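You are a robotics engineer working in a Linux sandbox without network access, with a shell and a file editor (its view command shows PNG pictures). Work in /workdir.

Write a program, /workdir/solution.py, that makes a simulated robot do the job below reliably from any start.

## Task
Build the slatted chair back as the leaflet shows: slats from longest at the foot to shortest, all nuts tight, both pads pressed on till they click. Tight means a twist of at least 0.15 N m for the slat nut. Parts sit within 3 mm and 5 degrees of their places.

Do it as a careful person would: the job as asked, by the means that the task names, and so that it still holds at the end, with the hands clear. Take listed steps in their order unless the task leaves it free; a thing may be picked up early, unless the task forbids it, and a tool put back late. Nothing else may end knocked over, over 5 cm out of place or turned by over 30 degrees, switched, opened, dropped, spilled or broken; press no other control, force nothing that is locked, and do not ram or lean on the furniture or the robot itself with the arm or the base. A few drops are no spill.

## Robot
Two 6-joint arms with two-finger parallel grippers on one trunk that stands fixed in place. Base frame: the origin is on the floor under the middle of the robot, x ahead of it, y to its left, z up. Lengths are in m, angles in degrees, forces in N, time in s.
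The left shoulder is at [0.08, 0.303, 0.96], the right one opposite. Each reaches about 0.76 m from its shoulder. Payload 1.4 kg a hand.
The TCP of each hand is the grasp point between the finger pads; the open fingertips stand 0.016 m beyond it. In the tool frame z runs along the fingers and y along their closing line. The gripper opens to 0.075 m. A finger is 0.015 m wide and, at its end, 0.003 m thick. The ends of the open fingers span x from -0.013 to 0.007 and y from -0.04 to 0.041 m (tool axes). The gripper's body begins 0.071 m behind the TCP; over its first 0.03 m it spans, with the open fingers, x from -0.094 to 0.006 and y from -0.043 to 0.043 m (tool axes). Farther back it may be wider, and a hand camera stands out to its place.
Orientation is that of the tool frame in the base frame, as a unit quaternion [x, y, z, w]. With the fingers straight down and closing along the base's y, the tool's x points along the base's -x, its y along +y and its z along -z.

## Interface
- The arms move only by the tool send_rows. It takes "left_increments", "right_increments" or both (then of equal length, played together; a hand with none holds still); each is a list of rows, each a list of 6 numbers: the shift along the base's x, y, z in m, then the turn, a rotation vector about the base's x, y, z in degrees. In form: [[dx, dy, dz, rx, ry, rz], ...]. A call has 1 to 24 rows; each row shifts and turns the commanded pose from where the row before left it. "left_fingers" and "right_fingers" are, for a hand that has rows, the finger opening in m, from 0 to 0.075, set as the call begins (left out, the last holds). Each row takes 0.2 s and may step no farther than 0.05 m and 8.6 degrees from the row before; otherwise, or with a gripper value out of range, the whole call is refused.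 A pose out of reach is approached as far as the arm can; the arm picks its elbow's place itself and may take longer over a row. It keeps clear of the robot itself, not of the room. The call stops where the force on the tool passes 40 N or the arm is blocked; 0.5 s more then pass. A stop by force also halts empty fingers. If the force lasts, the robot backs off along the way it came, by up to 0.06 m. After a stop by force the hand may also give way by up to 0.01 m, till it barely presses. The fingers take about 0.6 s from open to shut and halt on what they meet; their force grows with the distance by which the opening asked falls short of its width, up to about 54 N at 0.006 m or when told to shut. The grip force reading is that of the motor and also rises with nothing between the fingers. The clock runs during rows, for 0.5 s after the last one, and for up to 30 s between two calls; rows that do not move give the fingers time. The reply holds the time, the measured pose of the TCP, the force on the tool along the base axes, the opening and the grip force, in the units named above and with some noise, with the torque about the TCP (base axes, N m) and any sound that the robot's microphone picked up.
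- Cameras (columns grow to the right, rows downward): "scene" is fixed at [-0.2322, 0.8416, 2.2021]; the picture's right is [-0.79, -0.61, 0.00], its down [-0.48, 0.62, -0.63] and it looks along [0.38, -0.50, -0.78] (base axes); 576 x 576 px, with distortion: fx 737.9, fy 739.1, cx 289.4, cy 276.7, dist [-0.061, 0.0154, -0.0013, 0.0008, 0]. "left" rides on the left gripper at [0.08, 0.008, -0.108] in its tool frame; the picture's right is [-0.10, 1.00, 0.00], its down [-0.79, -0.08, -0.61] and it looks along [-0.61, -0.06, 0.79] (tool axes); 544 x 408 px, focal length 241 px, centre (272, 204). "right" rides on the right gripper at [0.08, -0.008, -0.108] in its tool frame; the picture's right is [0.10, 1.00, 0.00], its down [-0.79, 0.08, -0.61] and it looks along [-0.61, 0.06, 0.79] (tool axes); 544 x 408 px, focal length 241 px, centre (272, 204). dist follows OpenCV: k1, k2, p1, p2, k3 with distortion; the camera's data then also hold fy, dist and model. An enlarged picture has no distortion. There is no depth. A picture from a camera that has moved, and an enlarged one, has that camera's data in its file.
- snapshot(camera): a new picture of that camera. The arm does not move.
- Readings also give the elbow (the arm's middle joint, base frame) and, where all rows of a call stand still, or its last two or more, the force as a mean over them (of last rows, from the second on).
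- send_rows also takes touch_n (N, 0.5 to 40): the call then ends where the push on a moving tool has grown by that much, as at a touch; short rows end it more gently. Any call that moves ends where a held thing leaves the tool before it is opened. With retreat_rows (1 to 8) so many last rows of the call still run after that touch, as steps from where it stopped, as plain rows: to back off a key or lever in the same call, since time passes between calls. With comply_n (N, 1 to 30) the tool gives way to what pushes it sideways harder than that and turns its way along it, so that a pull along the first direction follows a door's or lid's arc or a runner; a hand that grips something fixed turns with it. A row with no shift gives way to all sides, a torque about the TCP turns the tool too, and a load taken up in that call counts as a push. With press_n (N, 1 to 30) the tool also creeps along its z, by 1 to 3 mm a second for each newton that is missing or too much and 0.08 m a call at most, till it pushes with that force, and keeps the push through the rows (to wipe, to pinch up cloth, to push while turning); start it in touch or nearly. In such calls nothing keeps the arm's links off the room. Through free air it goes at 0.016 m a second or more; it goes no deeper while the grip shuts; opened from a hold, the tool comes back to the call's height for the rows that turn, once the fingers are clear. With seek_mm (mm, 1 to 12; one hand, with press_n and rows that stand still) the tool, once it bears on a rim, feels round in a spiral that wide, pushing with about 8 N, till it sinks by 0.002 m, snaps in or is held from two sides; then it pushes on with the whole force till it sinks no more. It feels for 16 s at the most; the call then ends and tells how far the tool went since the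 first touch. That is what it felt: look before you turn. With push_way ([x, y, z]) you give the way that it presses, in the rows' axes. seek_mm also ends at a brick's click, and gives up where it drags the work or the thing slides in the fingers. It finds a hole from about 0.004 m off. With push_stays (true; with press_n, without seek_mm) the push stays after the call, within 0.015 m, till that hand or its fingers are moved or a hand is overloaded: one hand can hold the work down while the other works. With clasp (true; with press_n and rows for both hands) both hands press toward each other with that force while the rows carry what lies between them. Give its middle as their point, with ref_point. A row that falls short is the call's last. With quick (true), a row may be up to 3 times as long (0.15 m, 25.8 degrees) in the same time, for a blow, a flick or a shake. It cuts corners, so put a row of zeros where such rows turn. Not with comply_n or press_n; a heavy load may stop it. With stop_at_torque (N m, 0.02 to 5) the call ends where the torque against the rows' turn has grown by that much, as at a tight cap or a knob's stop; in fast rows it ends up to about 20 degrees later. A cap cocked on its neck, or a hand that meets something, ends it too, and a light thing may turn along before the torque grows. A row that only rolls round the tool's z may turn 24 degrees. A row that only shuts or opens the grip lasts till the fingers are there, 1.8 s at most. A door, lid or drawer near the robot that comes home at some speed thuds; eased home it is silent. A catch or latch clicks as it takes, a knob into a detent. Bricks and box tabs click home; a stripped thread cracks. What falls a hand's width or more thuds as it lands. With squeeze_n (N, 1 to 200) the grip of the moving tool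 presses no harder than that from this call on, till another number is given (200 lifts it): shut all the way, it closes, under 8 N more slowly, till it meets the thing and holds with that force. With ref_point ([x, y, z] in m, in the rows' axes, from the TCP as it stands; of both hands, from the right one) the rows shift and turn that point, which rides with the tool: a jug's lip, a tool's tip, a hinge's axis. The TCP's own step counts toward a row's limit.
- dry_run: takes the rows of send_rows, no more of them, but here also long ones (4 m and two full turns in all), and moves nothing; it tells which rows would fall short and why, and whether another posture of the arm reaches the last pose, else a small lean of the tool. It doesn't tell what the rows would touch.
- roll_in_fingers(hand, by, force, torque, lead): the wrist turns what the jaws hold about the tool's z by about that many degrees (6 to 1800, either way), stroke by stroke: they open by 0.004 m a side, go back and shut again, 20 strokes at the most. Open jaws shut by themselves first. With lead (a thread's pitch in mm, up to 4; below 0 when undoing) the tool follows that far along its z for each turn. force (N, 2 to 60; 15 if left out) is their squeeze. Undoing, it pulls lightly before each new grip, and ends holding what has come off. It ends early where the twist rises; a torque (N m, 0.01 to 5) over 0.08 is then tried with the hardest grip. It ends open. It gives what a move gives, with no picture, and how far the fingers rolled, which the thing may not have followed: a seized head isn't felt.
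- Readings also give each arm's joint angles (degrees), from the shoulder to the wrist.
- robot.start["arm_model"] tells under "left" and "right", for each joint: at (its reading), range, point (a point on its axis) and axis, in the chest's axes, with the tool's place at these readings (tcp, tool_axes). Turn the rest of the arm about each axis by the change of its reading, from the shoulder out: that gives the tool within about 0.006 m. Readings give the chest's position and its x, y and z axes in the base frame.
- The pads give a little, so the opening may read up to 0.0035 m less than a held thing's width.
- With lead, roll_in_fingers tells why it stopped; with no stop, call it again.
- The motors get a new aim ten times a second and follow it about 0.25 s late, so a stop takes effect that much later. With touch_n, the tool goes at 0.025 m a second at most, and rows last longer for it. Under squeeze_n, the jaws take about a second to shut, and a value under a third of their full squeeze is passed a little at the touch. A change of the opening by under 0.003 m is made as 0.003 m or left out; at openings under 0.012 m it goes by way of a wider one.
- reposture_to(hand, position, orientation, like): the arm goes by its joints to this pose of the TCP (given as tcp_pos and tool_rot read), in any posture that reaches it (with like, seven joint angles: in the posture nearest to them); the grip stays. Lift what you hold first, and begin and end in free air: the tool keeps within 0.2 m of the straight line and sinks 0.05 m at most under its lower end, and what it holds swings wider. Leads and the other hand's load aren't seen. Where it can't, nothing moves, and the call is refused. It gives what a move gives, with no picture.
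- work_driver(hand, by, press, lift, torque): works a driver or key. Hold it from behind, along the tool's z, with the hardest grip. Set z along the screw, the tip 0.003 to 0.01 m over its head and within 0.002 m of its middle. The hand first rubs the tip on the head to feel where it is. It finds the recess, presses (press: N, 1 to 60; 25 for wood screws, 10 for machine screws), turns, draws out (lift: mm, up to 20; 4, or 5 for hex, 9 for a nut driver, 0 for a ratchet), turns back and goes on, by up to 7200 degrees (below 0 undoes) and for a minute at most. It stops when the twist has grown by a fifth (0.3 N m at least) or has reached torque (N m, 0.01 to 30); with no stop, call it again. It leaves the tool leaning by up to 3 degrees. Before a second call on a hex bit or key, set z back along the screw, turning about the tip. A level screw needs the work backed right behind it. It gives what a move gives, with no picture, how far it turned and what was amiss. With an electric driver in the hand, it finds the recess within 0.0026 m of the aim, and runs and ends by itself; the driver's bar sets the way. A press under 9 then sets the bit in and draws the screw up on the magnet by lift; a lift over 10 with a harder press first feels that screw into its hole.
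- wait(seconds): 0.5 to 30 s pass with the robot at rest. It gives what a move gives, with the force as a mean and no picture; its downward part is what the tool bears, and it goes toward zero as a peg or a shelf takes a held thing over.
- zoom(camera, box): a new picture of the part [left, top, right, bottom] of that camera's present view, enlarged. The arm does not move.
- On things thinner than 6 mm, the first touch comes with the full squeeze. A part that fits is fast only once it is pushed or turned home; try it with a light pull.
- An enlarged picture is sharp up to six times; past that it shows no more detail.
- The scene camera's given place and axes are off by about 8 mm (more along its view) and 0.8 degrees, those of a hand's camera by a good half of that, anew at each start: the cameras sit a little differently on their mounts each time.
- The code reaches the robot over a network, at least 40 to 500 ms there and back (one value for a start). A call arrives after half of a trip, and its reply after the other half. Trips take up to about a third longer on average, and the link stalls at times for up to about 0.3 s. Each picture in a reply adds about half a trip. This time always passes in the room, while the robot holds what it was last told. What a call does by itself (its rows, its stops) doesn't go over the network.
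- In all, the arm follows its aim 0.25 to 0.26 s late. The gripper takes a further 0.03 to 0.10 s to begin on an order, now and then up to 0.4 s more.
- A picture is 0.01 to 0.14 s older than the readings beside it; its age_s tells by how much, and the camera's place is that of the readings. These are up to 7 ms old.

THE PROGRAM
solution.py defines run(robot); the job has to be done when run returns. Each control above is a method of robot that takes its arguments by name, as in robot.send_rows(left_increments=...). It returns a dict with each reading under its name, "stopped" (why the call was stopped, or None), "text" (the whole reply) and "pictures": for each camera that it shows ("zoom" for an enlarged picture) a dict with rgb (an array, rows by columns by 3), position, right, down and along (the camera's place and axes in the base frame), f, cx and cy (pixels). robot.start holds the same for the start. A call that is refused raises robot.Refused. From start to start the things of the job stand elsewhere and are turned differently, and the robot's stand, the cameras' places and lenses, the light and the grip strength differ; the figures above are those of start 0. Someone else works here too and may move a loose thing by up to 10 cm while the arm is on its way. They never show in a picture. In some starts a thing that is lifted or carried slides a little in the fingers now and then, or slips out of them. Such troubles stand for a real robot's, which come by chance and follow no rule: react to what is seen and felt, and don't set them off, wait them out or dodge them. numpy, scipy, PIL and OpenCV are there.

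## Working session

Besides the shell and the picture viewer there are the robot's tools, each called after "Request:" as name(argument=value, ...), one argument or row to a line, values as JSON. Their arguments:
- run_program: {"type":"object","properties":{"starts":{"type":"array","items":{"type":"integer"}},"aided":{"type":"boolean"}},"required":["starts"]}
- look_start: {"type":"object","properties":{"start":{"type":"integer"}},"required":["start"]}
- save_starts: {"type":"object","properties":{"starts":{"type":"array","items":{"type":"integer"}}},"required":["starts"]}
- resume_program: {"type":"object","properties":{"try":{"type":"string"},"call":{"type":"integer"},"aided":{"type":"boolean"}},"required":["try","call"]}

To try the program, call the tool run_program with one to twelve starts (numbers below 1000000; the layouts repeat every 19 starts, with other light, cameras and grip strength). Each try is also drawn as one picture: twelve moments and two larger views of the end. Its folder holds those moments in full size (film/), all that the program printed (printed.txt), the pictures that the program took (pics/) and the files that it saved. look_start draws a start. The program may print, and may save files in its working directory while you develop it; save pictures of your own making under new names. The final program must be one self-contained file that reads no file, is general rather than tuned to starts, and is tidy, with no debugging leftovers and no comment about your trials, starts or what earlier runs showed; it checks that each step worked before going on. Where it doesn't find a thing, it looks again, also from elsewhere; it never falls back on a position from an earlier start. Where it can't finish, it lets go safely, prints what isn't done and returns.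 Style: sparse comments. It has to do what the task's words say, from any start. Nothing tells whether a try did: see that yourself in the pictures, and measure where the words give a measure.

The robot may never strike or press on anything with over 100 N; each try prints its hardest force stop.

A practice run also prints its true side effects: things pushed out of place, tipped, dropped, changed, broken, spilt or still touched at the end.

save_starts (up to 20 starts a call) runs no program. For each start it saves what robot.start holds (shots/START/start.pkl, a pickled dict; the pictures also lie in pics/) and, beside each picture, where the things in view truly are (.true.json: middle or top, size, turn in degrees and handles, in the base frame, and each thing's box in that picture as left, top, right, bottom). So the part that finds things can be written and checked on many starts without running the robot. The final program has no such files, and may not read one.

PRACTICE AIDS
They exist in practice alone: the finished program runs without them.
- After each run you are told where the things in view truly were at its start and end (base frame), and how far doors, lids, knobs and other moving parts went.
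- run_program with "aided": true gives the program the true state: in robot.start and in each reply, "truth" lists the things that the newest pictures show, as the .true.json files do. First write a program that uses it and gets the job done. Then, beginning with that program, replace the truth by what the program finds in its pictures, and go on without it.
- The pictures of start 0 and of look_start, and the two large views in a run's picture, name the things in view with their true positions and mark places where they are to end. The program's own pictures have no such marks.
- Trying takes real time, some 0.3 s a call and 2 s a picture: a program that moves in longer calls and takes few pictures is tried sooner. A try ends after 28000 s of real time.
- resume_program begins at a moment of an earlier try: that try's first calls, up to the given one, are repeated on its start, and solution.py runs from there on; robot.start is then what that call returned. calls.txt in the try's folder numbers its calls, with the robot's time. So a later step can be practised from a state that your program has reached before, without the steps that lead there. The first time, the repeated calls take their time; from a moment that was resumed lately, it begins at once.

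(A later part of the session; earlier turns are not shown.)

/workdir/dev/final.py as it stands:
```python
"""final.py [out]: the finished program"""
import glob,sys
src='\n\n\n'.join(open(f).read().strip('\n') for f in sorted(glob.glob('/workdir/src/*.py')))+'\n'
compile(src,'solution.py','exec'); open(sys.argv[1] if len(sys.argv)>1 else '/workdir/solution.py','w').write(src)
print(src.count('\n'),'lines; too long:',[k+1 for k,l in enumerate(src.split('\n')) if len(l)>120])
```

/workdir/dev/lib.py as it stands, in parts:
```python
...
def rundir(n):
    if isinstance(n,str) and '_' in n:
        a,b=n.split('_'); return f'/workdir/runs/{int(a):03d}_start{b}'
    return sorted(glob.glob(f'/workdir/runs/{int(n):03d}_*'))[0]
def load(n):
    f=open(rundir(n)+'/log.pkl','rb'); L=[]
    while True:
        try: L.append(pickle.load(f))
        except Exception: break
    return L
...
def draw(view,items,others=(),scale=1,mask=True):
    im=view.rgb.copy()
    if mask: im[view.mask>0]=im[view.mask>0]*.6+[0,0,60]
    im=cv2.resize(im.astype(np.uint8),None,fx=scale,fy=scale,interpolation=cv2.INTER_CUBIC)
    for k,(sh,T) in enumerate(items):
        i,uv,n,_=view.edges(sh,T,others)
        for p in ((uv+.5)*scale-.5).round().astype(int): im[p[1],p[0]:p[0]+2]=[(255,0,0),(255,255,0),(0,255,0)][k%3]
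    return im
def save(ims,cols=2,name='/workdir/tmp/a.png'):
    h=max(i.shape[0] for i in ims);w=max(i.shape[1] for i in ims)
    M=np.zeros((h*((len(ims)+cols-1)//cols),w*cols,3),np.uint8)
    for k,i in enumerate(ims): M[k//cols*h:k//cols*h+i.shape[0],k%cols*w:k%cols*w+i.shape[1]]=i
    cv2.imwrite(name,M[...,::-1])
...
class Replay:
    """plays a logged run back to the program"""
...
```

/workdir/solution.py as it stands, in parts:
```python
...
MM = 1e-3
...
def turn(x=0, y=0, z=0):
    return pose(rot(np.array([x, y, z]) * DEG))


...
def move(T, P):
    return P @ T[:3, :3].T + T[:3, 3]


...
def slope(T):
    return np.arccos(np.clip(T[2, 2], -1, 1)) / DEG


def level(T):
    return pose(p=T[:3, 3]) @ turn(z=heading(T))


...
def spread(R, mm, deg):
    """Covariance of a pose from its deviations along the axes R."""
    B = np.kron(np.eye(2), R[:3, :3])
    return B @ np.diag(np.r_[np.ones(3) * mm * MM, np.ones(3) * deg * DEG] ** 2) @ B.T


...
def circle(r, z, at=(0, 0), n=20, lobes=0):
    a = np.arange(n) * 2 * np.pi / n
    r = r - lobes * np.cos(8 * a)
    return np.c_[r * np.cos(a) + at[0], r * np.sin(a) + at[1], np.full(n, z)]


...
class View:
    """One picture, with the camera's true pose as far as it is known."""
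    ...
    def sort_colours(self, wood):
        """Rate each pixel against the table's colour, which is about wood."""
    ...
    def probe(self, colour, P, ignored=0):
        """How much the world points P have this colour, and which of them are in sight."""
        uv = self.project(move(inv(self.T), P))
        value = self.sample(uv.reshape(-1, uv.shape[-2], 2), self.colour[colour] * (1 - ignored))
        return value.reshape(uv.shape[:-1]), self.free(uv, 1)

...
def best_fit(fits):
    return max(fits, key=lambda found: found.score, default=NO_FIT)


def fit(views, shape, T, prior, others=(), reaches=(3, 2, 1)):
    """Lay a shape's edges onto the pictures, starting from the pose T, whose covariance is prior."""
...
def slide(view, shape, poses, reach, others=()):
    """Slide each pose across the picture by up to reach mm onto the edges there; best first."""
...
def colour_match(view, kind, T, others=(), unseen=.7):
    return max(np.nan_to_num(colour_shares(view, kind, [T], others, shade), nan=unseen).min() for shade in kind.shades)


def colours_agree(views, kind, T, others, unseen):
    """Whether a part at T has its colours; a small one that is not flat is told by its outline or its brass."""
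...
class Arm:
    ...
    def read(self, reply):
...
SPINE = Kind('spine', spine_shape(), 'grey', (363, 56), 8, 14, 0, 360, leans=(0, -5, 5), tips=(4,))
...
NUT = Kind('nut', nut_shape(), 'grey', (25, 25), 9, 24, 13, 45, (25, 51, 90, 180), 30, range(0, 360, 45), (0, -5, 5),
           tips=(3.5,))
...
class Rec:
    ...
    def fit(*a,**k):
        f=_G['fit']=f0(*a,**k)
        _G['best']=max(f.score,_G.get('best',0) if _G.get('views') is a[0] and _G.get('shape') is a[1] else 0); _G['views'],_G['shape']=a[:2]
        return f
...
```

```bash
cd /workdir; for s in 88 93; do echo == $s; awk '$1>100' runs/053_start$s/trace.txt | cut -c1-190 | head -90; done
```

```text
== 88
 103  277.1 grasp right miss [-1.1  -0.59 -0.03  0.45  0.32 -0.24] width 25.1
 106  279.8 grip change [-3.91 -0.04 -2.13  1.43  9.83 -5.73] score 0.82
 106  279.8 put down right slope 176
 108  286.5 look right [ 350. -320.] from [ 264.57 -331.16  918.93] yaw -1.0 slope 22.1
 111  297.2 pushed: miss [0.01 0.36 4.78 0.11 0.36 0.04] force [-2.96 -2.04  3.27]
 113  301.4 PUT [ 420.03 -229.67  765.17] 175.469436300949
 113  301.4    at [ 420.03 -229.67]
 113  301.4 NOW BACK
 115  307.0 look right [ 420.03 -229.67] from [ 264.07 -236.64 1019.64] yaw 0.6 slope 20.7
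 116  307.0 recognise nut none at [ 414.   -228.    760.07] yaw 0.0 slope 0.0 best 0.68
 117  307.0 recognise nut 0.76 n 314 [ 440.41 -310.05  761.75] yaw 44.9 slope 0.1 moved [ 0.41 -0.05  1.68 -0.12 -0.09 44.9 ]
 118  307.0 recognise nut none at [ 440.   -376.    760.07] yaw 0.0 slope 0.0 best 0.67
 119  307.0 recognise nut none at [ 440.   -440.    760.07] yaw 0.0 slope 0.0 best 0.60
 120  307.0 recognise nut none at [ 628.   -150.    760.07] yaw 0.0 slope 0.0 best 0.69
 121  307.0 recognise nut none at [ 680.   -142.    760.07] yaw 0.0 slope 0.0 best 0.65
 122  307.0 recognise nut none at [508.   118.   760.07] yaw 0.0 slope 0.0 best 0.46
 123  307.0 recognise nut none at [658.   492.   760.07] yaw 0.0 slope 0.0 best 0.51
 125  351.8 look right [ 628. -150.] from [ 549.19 -155.12  915.66] yaw -0.0 slope 19.7
 126  351.8 recognise nut none at [ 672.   -428.    760.07] yaw 0.0 slope 0.0 best 0.49
 129  367.5 look left [658. 492.] from [510.87 463.43 968.58] yaw 0.1 slope 20.4
 130  367.5 recognise nut none at [602.   152.   760.07] yaw 0.0 slope 0.0 best 0.54
 131  367.5 recognise nut none at [622.   152.   760.07] yaw 0.0 slope 0.0 best 0.65
 132  367.5 recognise nut none at [666.   154.   760.07] yaw 0.0 slope 0.0 best 0.65
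 133  367.5 recognise nut none at [560.   556.   760.07] yaw 0.0 slope 0.0 best 0.59
 134  367.5 recognise nut none at [582.   556.   760.07] yaw 0.0 slope 0.0 best 0.58
 135  367.5 recognise nut none at [604.   556.   760.07] yaw 0.0 slope 0.0 best 0.58
 136  367.5 recognise nut none at [624.   556.   760.07] yaw 0.0 slope 0.0 best 0.55
 137  367.5 recognise nut none at [644.   556.   760.07] yaw 0.0 slope 0.0 best 0.56
 138  367.5 recognise nut none at [558.   576.   760.07] yaw 0.0 slope 0.0 best 0.61
 139  367.5 recognise nut none at [556.   596.   760.07] yaw 0.0 slope 0.0 best 0.57
 141  425.6 look left [622. 152.] from [545.52 159.3  918.97] yaw -0.5 slope 20.1
 144  436.9 look right [ 473.24 -161.33] from [ 320.52 -175.9  1013.21] yaw 0.0 slope 19.5
 145  436.9 recognise nut 0.71 n 312 [ 428.98 -227.4   758.35] yaw 118.4 slope 178.8 moved [ 12.98  -3.4   -1.72 163.01 -74.93   1.55]
 146  436.9 recognise nut 0.79 n 320 [ 438.21 -310.62  760.73] yaw 0.1 slope 0.0 moved [-1.79 -0.62  0.66 -0.02  0.01  0.13]
 147  436.9 recognise nut 0.72 n 318 [ 436.98 -375.01  761.14] yaw 45.2 slope 0.1 moved [-3.02  0.99  1.07  0.05  0.12 45.17]
 148  436.9 recognise nut none at [ 440.   -440.    760.07] yaw 0.0 slope 0.0 best 0.66
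 148  436.9 plan [ 428.98 -227.4   758.35] yaw 118.4 slope 178.8 cost 74.7 ('right', 'tool yaw 86 tilt 41 lean -1')
 151  465.8 recognise nut 0.79 n 282 [ 422.4  -229.43  761.41] yaw -16.1 slope 178.9 moved [ -6.58  -2.03   3.06   0.24   0.44 -88.48]
 151  465.8 plan [ 422.4  -229.43  761.41] yaw -16.1 slope 178.9 cost 74.1 ('right', 'tool yaw -3 tilt 41 lean -0')
 154  477.8 recognise nut 0.79 n 278 [ 423.48 -227.73  763.55] yaw 92.0 slope 179.1 moved [  1.08   1.7    2.14  -1.03  -0.75 -44.39]
 154  477.8 plan [ 423.48 -227.73  763.55] yaw 92.0 slope 179.1 cost 74.1 ('right', 'tool yaw 43 tilt 41 lean -0')
 157  489.1 recognise nut 0.79 n 282 [ 422.55 -229.    762.52] yaw -96.9 slope 179.1 moved [-0.93 -1.27 -1.03  1.77  0.65 89.99]
 157  489.1 plan [ 422.55 -229.    762.52] yaw -96.9 slope 179.1 cost 74.1 ('right', 'tool yaw -2 tilt 41 lean 0')
 160  499.2 recognise nut 0.79 n 278 [ 423.59 -227.71  763.73] yaw 150.6 slope 179.2 moved [   1.04    1.28    1.21   -2.05   -0.88 -135.42]
 160  499.2 plan [ 423.59 -227.71  763.73] yaw 150.6 slope 179.2 cost 74.2 ('right', 'tool yaw 42 tilt 41 lean -0')
 163  513.6 pushed: miss [-0.58 -0.22  0.22 -0.13  0.08 -0.11] force [ 0.23 -0.04  1.29]
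 164  515.8 grasp right miss [-0.56 -0.54  0.23 -0.1   0.07 -0.18] width 24.799999999999997
 167  518.6 grip change [ 8.71  1.74 -8.03 11.48 16.04  7.04] score 0.68
 167  518.6 put down right slope 81
 169  524.5 look right [ 350. -320.] from [ 265.86 -331.72  922.8 ] yaw -1.3 slope 22.5
 172  535.8 pushed: miss [ 3.32  1.25 10.49 -0.46 -0.55  0.4 ] force [-2.82 -1.68  4.73]
 174  540.3 PUT [ 421.71 -243.79  770.47] 80.27810232822429
 174  540.3    at [ 421.71 -243.79]
 176  546.0 look right [ 421.71 -243.79] from [ 265.51 -249.91 1020.19] yaw 0.1 slope 20.8
 177  546.0 recognise nut 0.79 n 300 [ 434.1  -240.63  761.98] yaw 0.1 slope 90.2 moved [ 6.1   7.37  1.91 90.15  1.47  0.04]
 178  546.0 recognise nut 0.75 n 308 [ 440.04 -310.29  762.17] yaw -0.1 slope 0.1 moved [ 0.04 -0.29  2.09 -0.04 -0.06 -0.07]
 179  546.0 recognise nut 0.68 n 320 [ 441.55 -374.93  762.02] yaw 44.7 slope 1.3 moved [ 1.55  1.07  1.95 -0.77 -1.15 44.67]
 180  546.0 recognise nut none at [ 440.   -440.    760.07] yaw 0.0 slope 0.0 best 0.61
 181  546.0 recognise nut none at [510.   118.   760.07] yaw 0.0 slope 0.0 best 0.54
 182  546.0 recognise nut none at [672.   486.   760.07] yaw 0.0 slope 0.0 best 0.47
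 182  546.0 plan [ 434.1  -240.63  761.98] yaw 0.1 slope 90.2 cost 35.6 ('right', 'tool yaw 91 tilt 27 lean 1')
 185  580.9 recognise nut 0.75 n 328 [ 430.24 -242.13  759.58] yaw 23.3 slope 91.2 moved [ -3.85  -1.5   -2.4    1.46 -23.29  -0.3 ]
 185  580.9 plan [ 430.24 -242.13  759.58] yaw 23.3 slope 91.2 cost 38.1 ('right', 'tool yaw 95 tilt 26 lean -18')
 187  593.3 pushed: miss [-3.38  0.14  1.93  0.07  1.   -0.17] force [-1.77 -0.99  6.27]
 187  593.3 land from [-3.38  0.14  1.93  0.07  1.   -0.17]
 193  602.1 landed    [ 1.08 -0.03  2.49  0.11  0.01 -0.5 ] pulses 5 [-1.23  0.06  2.81]
 197  608.8 grasp right miss [-1.18 -0.01  0.04  0.16  0.68 -0.59] width 24.799999999999997
 200  611.4 grip change [-1.47  0.42 -2.37  3.09  0.13 -2.79] score 0.80
 200  611.4 put down right slope 49
 202  618.6 look right [ 350. -320.] from [ 262.47 -330.99  916.76] yaw -1.4 slope 21.2
 205  627.8 pushed: miss [-1.91 -1.17  2.12 -0.22  0.42 -0.08] force [-0.32 -0.45  2.57]
 207  632.2 PUT [ 421.89 -221.22  754.14] 48.747694542869816
 207  632.2    at [ 421.89 -221.22]
 209  636.5 look right [ 421.89 -221.22] from [ 266.72 -231.18 1020.64] yaw -0.3 slope 20.9
 210  636.5 recognise nut 0.81 n 320 [ 427.31 -220.73  746.55] yaw 8.2 slope 0.2 moved [ 11.31   1.27 -13.52  -0.07   0.18   8.15]
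 210  636.5 plan [ 427.31 -220.73  746.55] yaw 8.2 slope 0.2 cost 0.0 ('right', 'tool yaw 8 tilt 0 lean -0')
 213  642.5 recognise nut 0.80 n 314 [ 425.08 -221.92  746.87] yaw 53.3 slope 0.1 moved [-2.23 -1.19  0.32  0.13 -0.25 45.11]
 213  642.5 plan [ 425.08 -221.92  746.87] yaw 53.3 slope 0.1 cost 0.0 ('right', 'tool yaw 8 tilt 0 lean 0')
 215  648.7 pushed: miss [ 1.1  -0.75  1.43  0.07 -0.12  0.06] force [0.04 0.06 0.88]
 216  651.2 grasp right miss [ 0.68 -0.73  0.51  0.11 -0.19  0.03] width 25.1
 219  654.1 grip change [-0.26  0.18 -1.43  0.53  0.79 -0.42] score 0.83
 221  658.2 put down right slope 0
 223  662.0 look right [ 350. -320.] from [ 261.46 -329.18  917.43] yaw -1.3 slope 21.3
 226  671.2 pushed: miss [ 0.99 -0.37  1.73  0.06 -0.11  0.16] force [ 0.3  -0.41  3.54]
 228  675.7 PUT [ 420.55 -219.98  747.3 ] 0.12033354188307331
 228  675.7    at [ 420.55 -219.98]
== 93
 101  226.5 pushed: miss [-2.37  2.09 -1.08  0.31  0.65  0.23] force [-0.39  0.95  2.77]
 101  226.5 land from [-2.37  2.09 -1.08  0.31  0.65  0.23]
 103  228.9 landed    [-1.68  0.83 -0.39  0.14  0.37  0.11] pulses 1 [-0.67  0.36  0.84]
 104  230.7 grasp right miss [-1.6   0.69 -0.36  0.14  0.36  0.08] width 25.1
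 107  233.2 grip change [ 2.36 -0.13 -6.25 -0.28 -5.93 -0.56] score 0.77
 107  233.2 put down right slope 76
 109  237.9 look right [ 350. -320.] from [ 250.49 -335.24  918.26] yaw -1.4 slope 21.9
 112  246.8 pushed: miss [-1.88 -0.98  9.43 -1.22  1.09  0.03] force [-4.84  4.15 14.28]
 114  251.3 PUT [ 298.13 -496.27  766.49] 77.25563726041301
 114  251.3    at [ 298.13 -496.27]
 116  256.6 look right [ 298.13 -496.27] from [ 200.8  -500.6  1016.89] yaw -0.4 slope 12.5
 117  256.6 recognise nut none at [ 170.   -542.    760.37] yaw 0.0 slope 0.0 best 0.67
 118  256.6 recognise nut none at [ 180.   -390.    760.37] yaw 0.0 slope 0.0 best 0.67
 119  256.6 recognise nut none at [ 176.   -624.    760.37] yaw 0.0 slope 0.0 best 0.71
 120  256.6 recognise nut none at [ 180.   -664.    760.37] yaw 0.0 slope 0.0 best 0.71
 121  256.6 recognise nut none at [ 480.   -400.    760.37] yaw 0.0 slope 0.0 best 0.66
 122  256.6 recognise nut none at [ 180.   -684.    760.37] yaw 0.0 slope 0.0 best 0.67
 123  256.6 recognise nut none at [ 180.   -704.    760.37] yaw 0.0 slope 0.0 best 0.65
 124  256.6 recognise nut none at [ 180.   -728.    760.37] yaw 0.0 slope 0.0 best 0.67
 125  256.6 recognise nut none at [ 482.   -274.    760.37] yaw 0.0 slope 0.0 best 0.57
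 126  256.6 recognise nut none at [544.   136.   760.37] yaw 0.0 slope 0.0 best 0.63
 128  301.4 look right [ 170. -542.] from [ 203.42 -475.17 1019.19] yaw -89.5 slope 12.7
 129  301.4 recognise nut 0.74 n 358 [ 294.82 -494.2   760.57] yaw 162.2 slope 90.4 moved [  2.82 -12.2    0.2  -23.43 117.22 117.3 ]
 130  301.4 recognise nut none at [ 194.   -496.    760.37] yaw 0.0 slope 0.0 best 0.74
 131  301.4 recognise nut none at [ 194.   -516.    760.37] yaw 0.0 slope 0.0 best 0.69
 132  301.4 recognise nut none at [ 194.   -536.    760.37] yaw 0.0 slope 0.0 best 0.62
 133  301.4 recognise nut none at [ 190.   -436.    760.37] yaw 0.0 slope 0.0 best 0.60
 134  301.4 recognise nut none at [ 194.   -568.    760.37] yaw 0.0 slope 0.0 best 0.59
 135  301.4 recognise nut none at [ 146.   -446.    760.37] yaw 0.0 slope 0.0 best 0.61
 136  301.4 recognise nut none at [ 192.   -642.    760.37] yaw 0.0 slope 0.0 best 0.60
 137  301.4 recognise nut none at [ 194.   -662.    760.37] yaw 0.0 slope 0.0 best 0.62
 138  301.4 recognise nut none at [ 160.   -694.    760.37] yaw 0.0 slope 0.0 best 0.60
 141  350.1 recognise nut 0.77 n 318 [ 295.27 -494.25  758.73] yaw 160.6 slope 91.0 moved [ 0.45 -0.05 -1.84 -0.59 -0.95 -0.6 ]
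 143  359.3 pushed: miss [-0.36  0.1   2.08 -0.09  0.16 -0.01] force [0.4  1.38 3.45]
 144  360.9 grasp right miss [ 0.92 -0.63  0.35 -0.28 -0.39 -0.06] width 25.1
 147  363.1 grip change [-1.14  0.72  1.77  2.16 10.45 -4.41] score 0.80
 147  363.1 put down right slope 2
 149  368.4 look right [ 350. -320.] from [ 253.45 -335.34  920.52] yaw -1.7 slope 21.7
 152  378.1 pushed: miss [ 1.33  0.67  2.32  0.14 -0.31  0.15] force [-1.85 -1.86  0.61]
 154  381.9 PUT [ 440.76 -210.67  748.43] 1.799339877289999
 154  381.9    at [ 440.76 -210.67]
 156  387.2 look right [ 440.76 -210.67] from [ 274.11 -226.04 1020.52] yaw 0.2 slope 20.8
 157  387.2 recognise nut 0.80 n 320 [ 442.95 -209.55  747.49] yaw 8.4 slope 0.3 moved [ 10.95   0.45 -12.87  -0.01   0.25   8.38]
 160  391.4 recognise nut 0.76 n 324 [ 441.73 -209.72  746.91] yaw 54.3 slope 0.2 moved [-1.22 -0.17 -0.58  0.17 -0.07 45.91]
 162  395.7 pushed: miss [ 0.32 -0.27  1.34  0.08 -0.02  0.12] force [0.07 0.2  0.98]
 163  397.5 grasp right miss [ 0.67 -0.16  1.53  0.24 -0.25  0.23] width 25.1
 166  399.8 grip change [ 1.47  0.15 -0.96  0.43  0.05  0.12] score 0.79
 166  399.8 put down right slope 82
 168  403.9 look right [ 350. -320.] from [ 254.86 -334.97  918.73] yaw -1.3 slope 21.7
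 171  412.8 pushed: miss [-0.02 -1.35  4.5  -0.27 -0.05 -0.07] force [-1.78  0.18  4.55]
 173  417.5 PUT [ 339.81 -521.28  762.07] 82.47267029920084
 173  417.5    at [ 339.81 -521.28]
 173  417.5 NOW BACK
 175  422.4 look right [ 339.81 -521.28] from [ 220.07 -518.37  965.07] yaw -1.5 slope 20.8
 176  422.4 recognise nut 0.80 n 248 [ 345.96 -521.69  762.32] yaw -176.7 slope 86.8 moved [   5.96   -3.69    1.95    3.6  -121.96 -129.06]
 177  422.4 recognise nut none at [ 488.   -402.    760.37] yaw 0.0 slope 0.0 best 0.77
 178  422.4 recognise nut none at [ 486.   -334.    760.37] yaw 0.0 slope 0.0 best 0.69
 179  422.4 recognise nut none at [ 520.   -304.    760.37] yaw 0.0 slope 0.0 best 0.54
 180  422.4 recognise nut none at [ 484.   -272.    760.37] yaw 0.0 slope 0.0 best 0.60
 181  422.4 recognise nut none at [ 654.   -116.    760.37] yaw 0.0 slope 0.0 best 0.61
 182  422.4 recognise nut none at [536.   122.   760.37] yaw 0.0 slope 0.0 best 0.65
 182  422.4 plan [ 345.96 -521.69  762.32] yaw -176.7 slope 86.8 cost 33.7 ('right', 'tool yaw -87 tilt 27 lean 0')
 185  461.6 recognise nut 0.79 n 330 [ 345.31 -520.99  759.64] yaw -156.6 slope 91.2 moved [-0.64  0.7  -2.67 -4.98 23.64 -3.17]
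 185  461.6 plan [ 345.31 -520.99  759.64] yaw -156.6 slope 91.2 cost 37.6 ('right', 'tool yaw -94 tilt 26 lean 18')
 187  472.3 pushed: miss [-0.99  1.29  2.15  0.49  0.58  0.03] force [-1.49  1.22  5.64]
 187  472.3 land from [-0.99  1.29  2.15  0.49  0.58  0.03]
 197  483.3 landed    [ 0.79 -1.15  2.57 -0.04  0.12 -0.15] pulses 9 [-0.89  0.52  2.8 ]
 201  488.8 grasp right miss [-0.96  0.03 -0.07  0.24  0.71 -0.13] width 25.1
 204  491.0 grip change [-2.11 -0.   -1.87 -3.18 -0.76  2.82] score 0.82
 204  491.0 put down right slope 50
 206  496.7 look right [ 350. -320.] from [ 252.99 -335.22  920.25] yaw -1.6 slope 21.5
 209  504.0 pushed: miss [-1.25 -0.46  3.22 -0.02  0.1  -0.07] force [-2.75  1.09  1.56]
 211  507.4 PUT [ 322.16 -500.07  755.73] 49.87754827595098
 211  507.4    at [ 322.16 -500.07]
 213  510.7 look right [ 322.16 -500.07] from [ 205.17 -497.12  971.9 ] yaw -1.3 slope 21.5
 214  510.7 recognise nut 0.80 n 314 [ 324.72 -500.57  749.  ] yaw 38.7 slope 0.2 moved [  8.72  -0.57 -11.36   0.16   0.09  38.71]
 214  510.7 plan [ 324.72 -500.57  749.  ] yaw 38.7 slope 0.2 cost 0.1 ('right', 'tool yaw -6 tilt 0 lean 0')
 217  514.5 recognise nut none at [ 324.72 -500.57  749.  ] yaw 38.7 slope 0.2 best 0.34
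 220  517.7 recognise nut none at [ 324.72 -500.57  749.  ] yaw 38.7 slope 0.2 best 0.36
 222  520.9 recognise nut 0.78 n 216 [ 250.55 -459.47  749.08] yaw -9.8 slope 0.1 moved [  2.55   2.53 -11.29   0.09  -0.08  -9.79]
 223  520.9 recognise nut 0.80 n 342 [ 479.99 -338.68  762.54] yaw -0.8 slope 0.3 moved [-4.01 -2.68  2.17  0.07 -0.3  -0.75]
 224  520.9 recognise nut 0.76 n 350 [ 479.8  -274.26  762.21] yaw -0.6 slope 0.2 moved [-4.2  -4.26  1.84 -0.15 -0.07 -0.63]
 224  520.9 TROUBLE in pick : the nut is not where it was
 224  520.9 recover
 228  538.7 look right [ 322.16 -500.07] from [ 203.82 -497.52  966.94] yaw -1.4 slope 21.2
 229  538.7 recognise nut 0.78 n 320 [ 251.58 -459.72  747.95] yaw -9.5 slope 0.1 moved [  7.58   2.28 -12.41  -0.03  -0.05  -9.54]
 230  538.7 recognise nut 0.77 n 344 [ 482.01 -403.86  762.41] yaw 0.2 slope 0.5 moved [-3.99 -1.86  2.05 -0.03 -0.5   0.15]
 231  538.7 recognise nut 0.73 n 348 [ 483.24 -274.72  760.96] yaw 44.7 slope 0.5 moved [-0.76 -0.72  0.59 -0.13 -0.5  44.73]
 232  538.7 recognise nut none at [ 654.   -114.    760.37] yaw 0.0 slope 0.0 best 0.64
 233  538.7 recognise nut none at [536.   124.   760.37] yaw 0.0 slope 0.0 best 0.71
```

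```bash
cd /workdir/dev && cat > t_none.py <<'E'
from lib import *
run=sys.argv[1]; want=[int(x) for x in sys.argv[2:]]
nones={int(l.split()[0]) for l in open(rundir(run)+'/trace.txt') if 'recognise nut none' in l}
r=Replay(run,max(want)+1); G={}; src=open(rundir(run)+'/solution.py').read(); os.makedirs('/workdir/tmp/'+run,exist_ok=True); os.chdir('/workdir/tmp/'+run); open('trace.txt','w')
exec(compile(src,'program.py','exec'),G); fn=G['recognise']; out=[]
def conv(v):
    u=View.__new__(View); u.__dict__.update({k:x for k,x in vars(v).items() if k!='colour'}); u.rgb=u.rgb.astype(np.uint8); u.smooth=None; return u
def w(views,kind,T,reach,others,fresh=False):
    if r.n in want: out.append(dict(run=run,n=r.n,views=[conv(v) for v in views],T=T,reach=reach,spine=others[0][1],fresh=fresh))
    return None if r.n in nones else fn(views,kind,T,reach,others,fresh)
G['recognise']=w
try: G['run'](r)
except End: pass
pickle.dump(out,open('/workdir/tmp/side_%s.pkl'%run,'wb')); print([c['n'] for c in out])
E
(timeout 200 python3 t_none.py 53_93 121 125 177 178 180 | tail -1 & timeout 200 python3 t_none.py 53_88 116 118 119 | tail -1; wait)
cat > t_none2.py <<'E'
from lib import *
C=[c for f in sys.argv[1:] for c in pickle.load(open(f'/workdir/tmp/side_{f}.pkl','rb'))]; ims=[]
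for c in C:
    for v in c['views']:
        v.rgb=v.rgb.astype(np.float32); v.smooth=cv2.GaussianBlur(np.sqrt(v.rgb+4),(0,0),.8); v.sort_colours(v.wood)
    views,T,others=c['views'],c['T'],[(SPINE.shape,c['spine'])]
    gs=[T]+slide(views[-1],NUT.shape,[T@turn(z=y) for y in (0,15,30)],12,others)[:3]
    fs=[fit(views,NUT.shape,g,spread(level(T),np.array([12,12,8]),np.array([8,8,10])),others,(5,3,1.5,1)) for g in gs]
    f=best_fit(fs)
    print(c['run'],c['n'],[round(x.score,2) for x in fs],round(slope(f.T)),'brass',views[-1].probe('brass',move(f.T,circle(5.5,14)*MM))[0].mean().round(2),'agree',colours_agree(views,NUT,f.T,others,0),round(float(colour_match(views[0],NUT,f.T,others,0)),2))
    im=draw(views[-1],[(NUT.shape,f.T)]); ims.append(cv2.resize(im,(300,300)))
save(ims,4)
E
python3 t_none2.py 53_93 53_88 | sed 's/np.float..//g'
```

```text
[116, 118, 119]
[121, 125, 177, 178, 180]
53_93 121 [(0.65), (0.65), (0.65), (0.65)] 1 brass 0.0 agree True 0.66
53_93 125 [(0.56), (0.56), (0.56), (0.57)] 2 brass 0.0 agree True 0.63
53_93 177 [(0.77), (0.77), (0.77), (0.76)] 2 brass 0.0 agree False 0.45
53_93 178 [(0.69), (0.69), (0.69), (0.69)] 1 brass 0.0 agree False 0.24
53_93 180 [(0.6), (0.6), (0.6), (0.58)] 1 brass 0.0 agree True 0.68
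53_88 116 [(0.54), (0.61), (0.54), (0.59)] 1 brass 0.95 agree True 0.65
53_88 118 [(0.67), (0.67), (0.67), (0.67)] 1 brass 0.0 agree True 0.96
53_88 119 [(0.59), (0.59), (0.59), (0.59)] 0 brass 0.0 agree True 0.85
```

View /workdir/tmp/a.png

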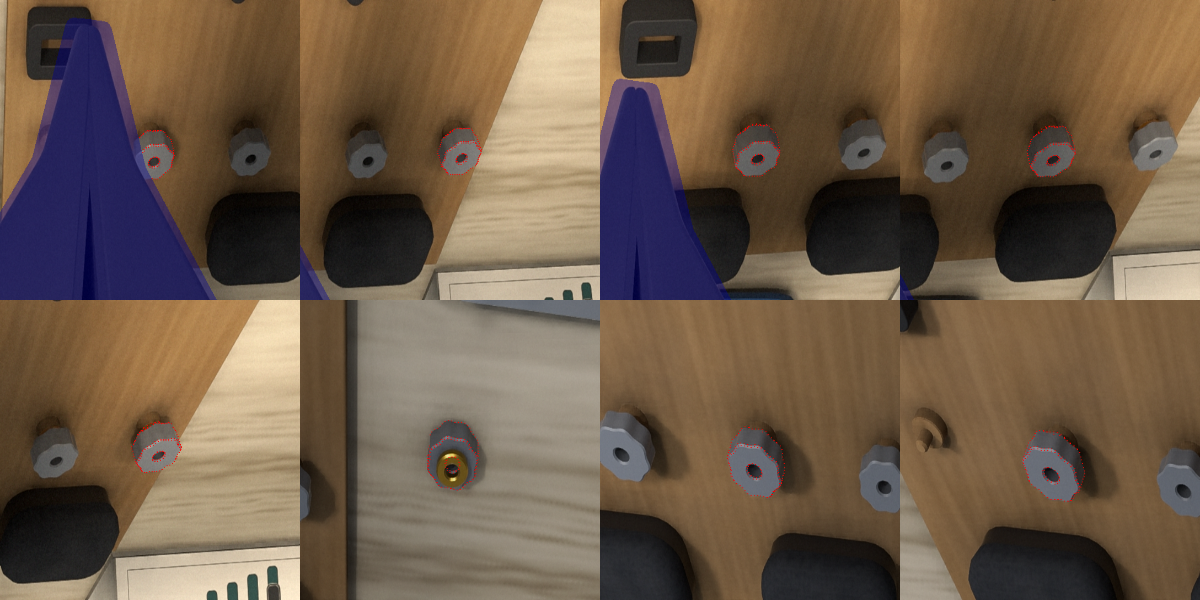

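```bash
cd /workdir && cp -r src src_054 && python3 dev/final.py && wc -l solution.py && (python3 -m pyflakes solution.py 2>&1 | head -5); grep -n "open(\|trace\|_log\|truth\|pickle" solution.py | head; head -24 solution.py; cd dev && cat > t_final.py <<'E'
from lib import *
r=Replay('53_88',62); G={}; os.chdir('/workdir/tmp')
exec(compile(open('/workdir/solution.py').read(),'program.py','exec'),G)
try: G['run'](r)
except End: print('replayed to',r.n)
E
timeout 100 python3 t_final.py | tail -5
```

```text
1929 lines; too long: []
1929 solution.py
python3.13: No module named pyflakes
1278:                guess = slide(view, SPINE.shape, [calibration.spine], min(30, 3 * np.trace(P[:3, :3]) ** .5 / MM))
"""Builds the slatted chair back: buffers, slats, nuts and pads, in the order of the leaflet.

Both arms are first calibrated on views of the spine. Each part is then found with a hand camera by fitting its edges,
seen again in the fingers, lowered onto its post and checked on its seat.
Poses are 4 x 4 matrices in metres; plain numbers are millimetres and degrees unless they carry MM or DEG.
"""
import contextlib
import itertools
import re
from dataclasses import dataclass

import cv2
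import numpy as np
from scipy.spatial import ConvexHull
from scipy.spatial.transform import Rotation

MM = 1e-3
DEG = np.pi / 180
UP = np.array([0., 0., 1.])


def rot(v):
    return cv2.Rodrigues(np.array(v, float))[0]

replayed to 62
```

```bash
cd /workdir && python3 - <<'E'
import symtable,builtins
src=open('solution.py').read(); G={}; exec(compile(src,'s','exec'),G)
def walk(t):
    for s in t.get_symbols():
        if s.is_global() and s.is_referenced() and s.get_name() not in G and not hasattr(builtins,s.get_name()): print('undefined',t.get_name(),s.get_name())
    for c in t.get_children(): walk(c)
walk(symtable.symtable(src,'s','exec')); print('ok')
E
md5sum solution.py; cp solution.py final_054.py; df -h /workdir | tail -1
```

```text
undefined top name
undefined top length
undefined top keys
ok
f3a8f6b741edd9633025c725b5b31901  solution.py
/dev/vda        252G   15G   67G  18% /
```

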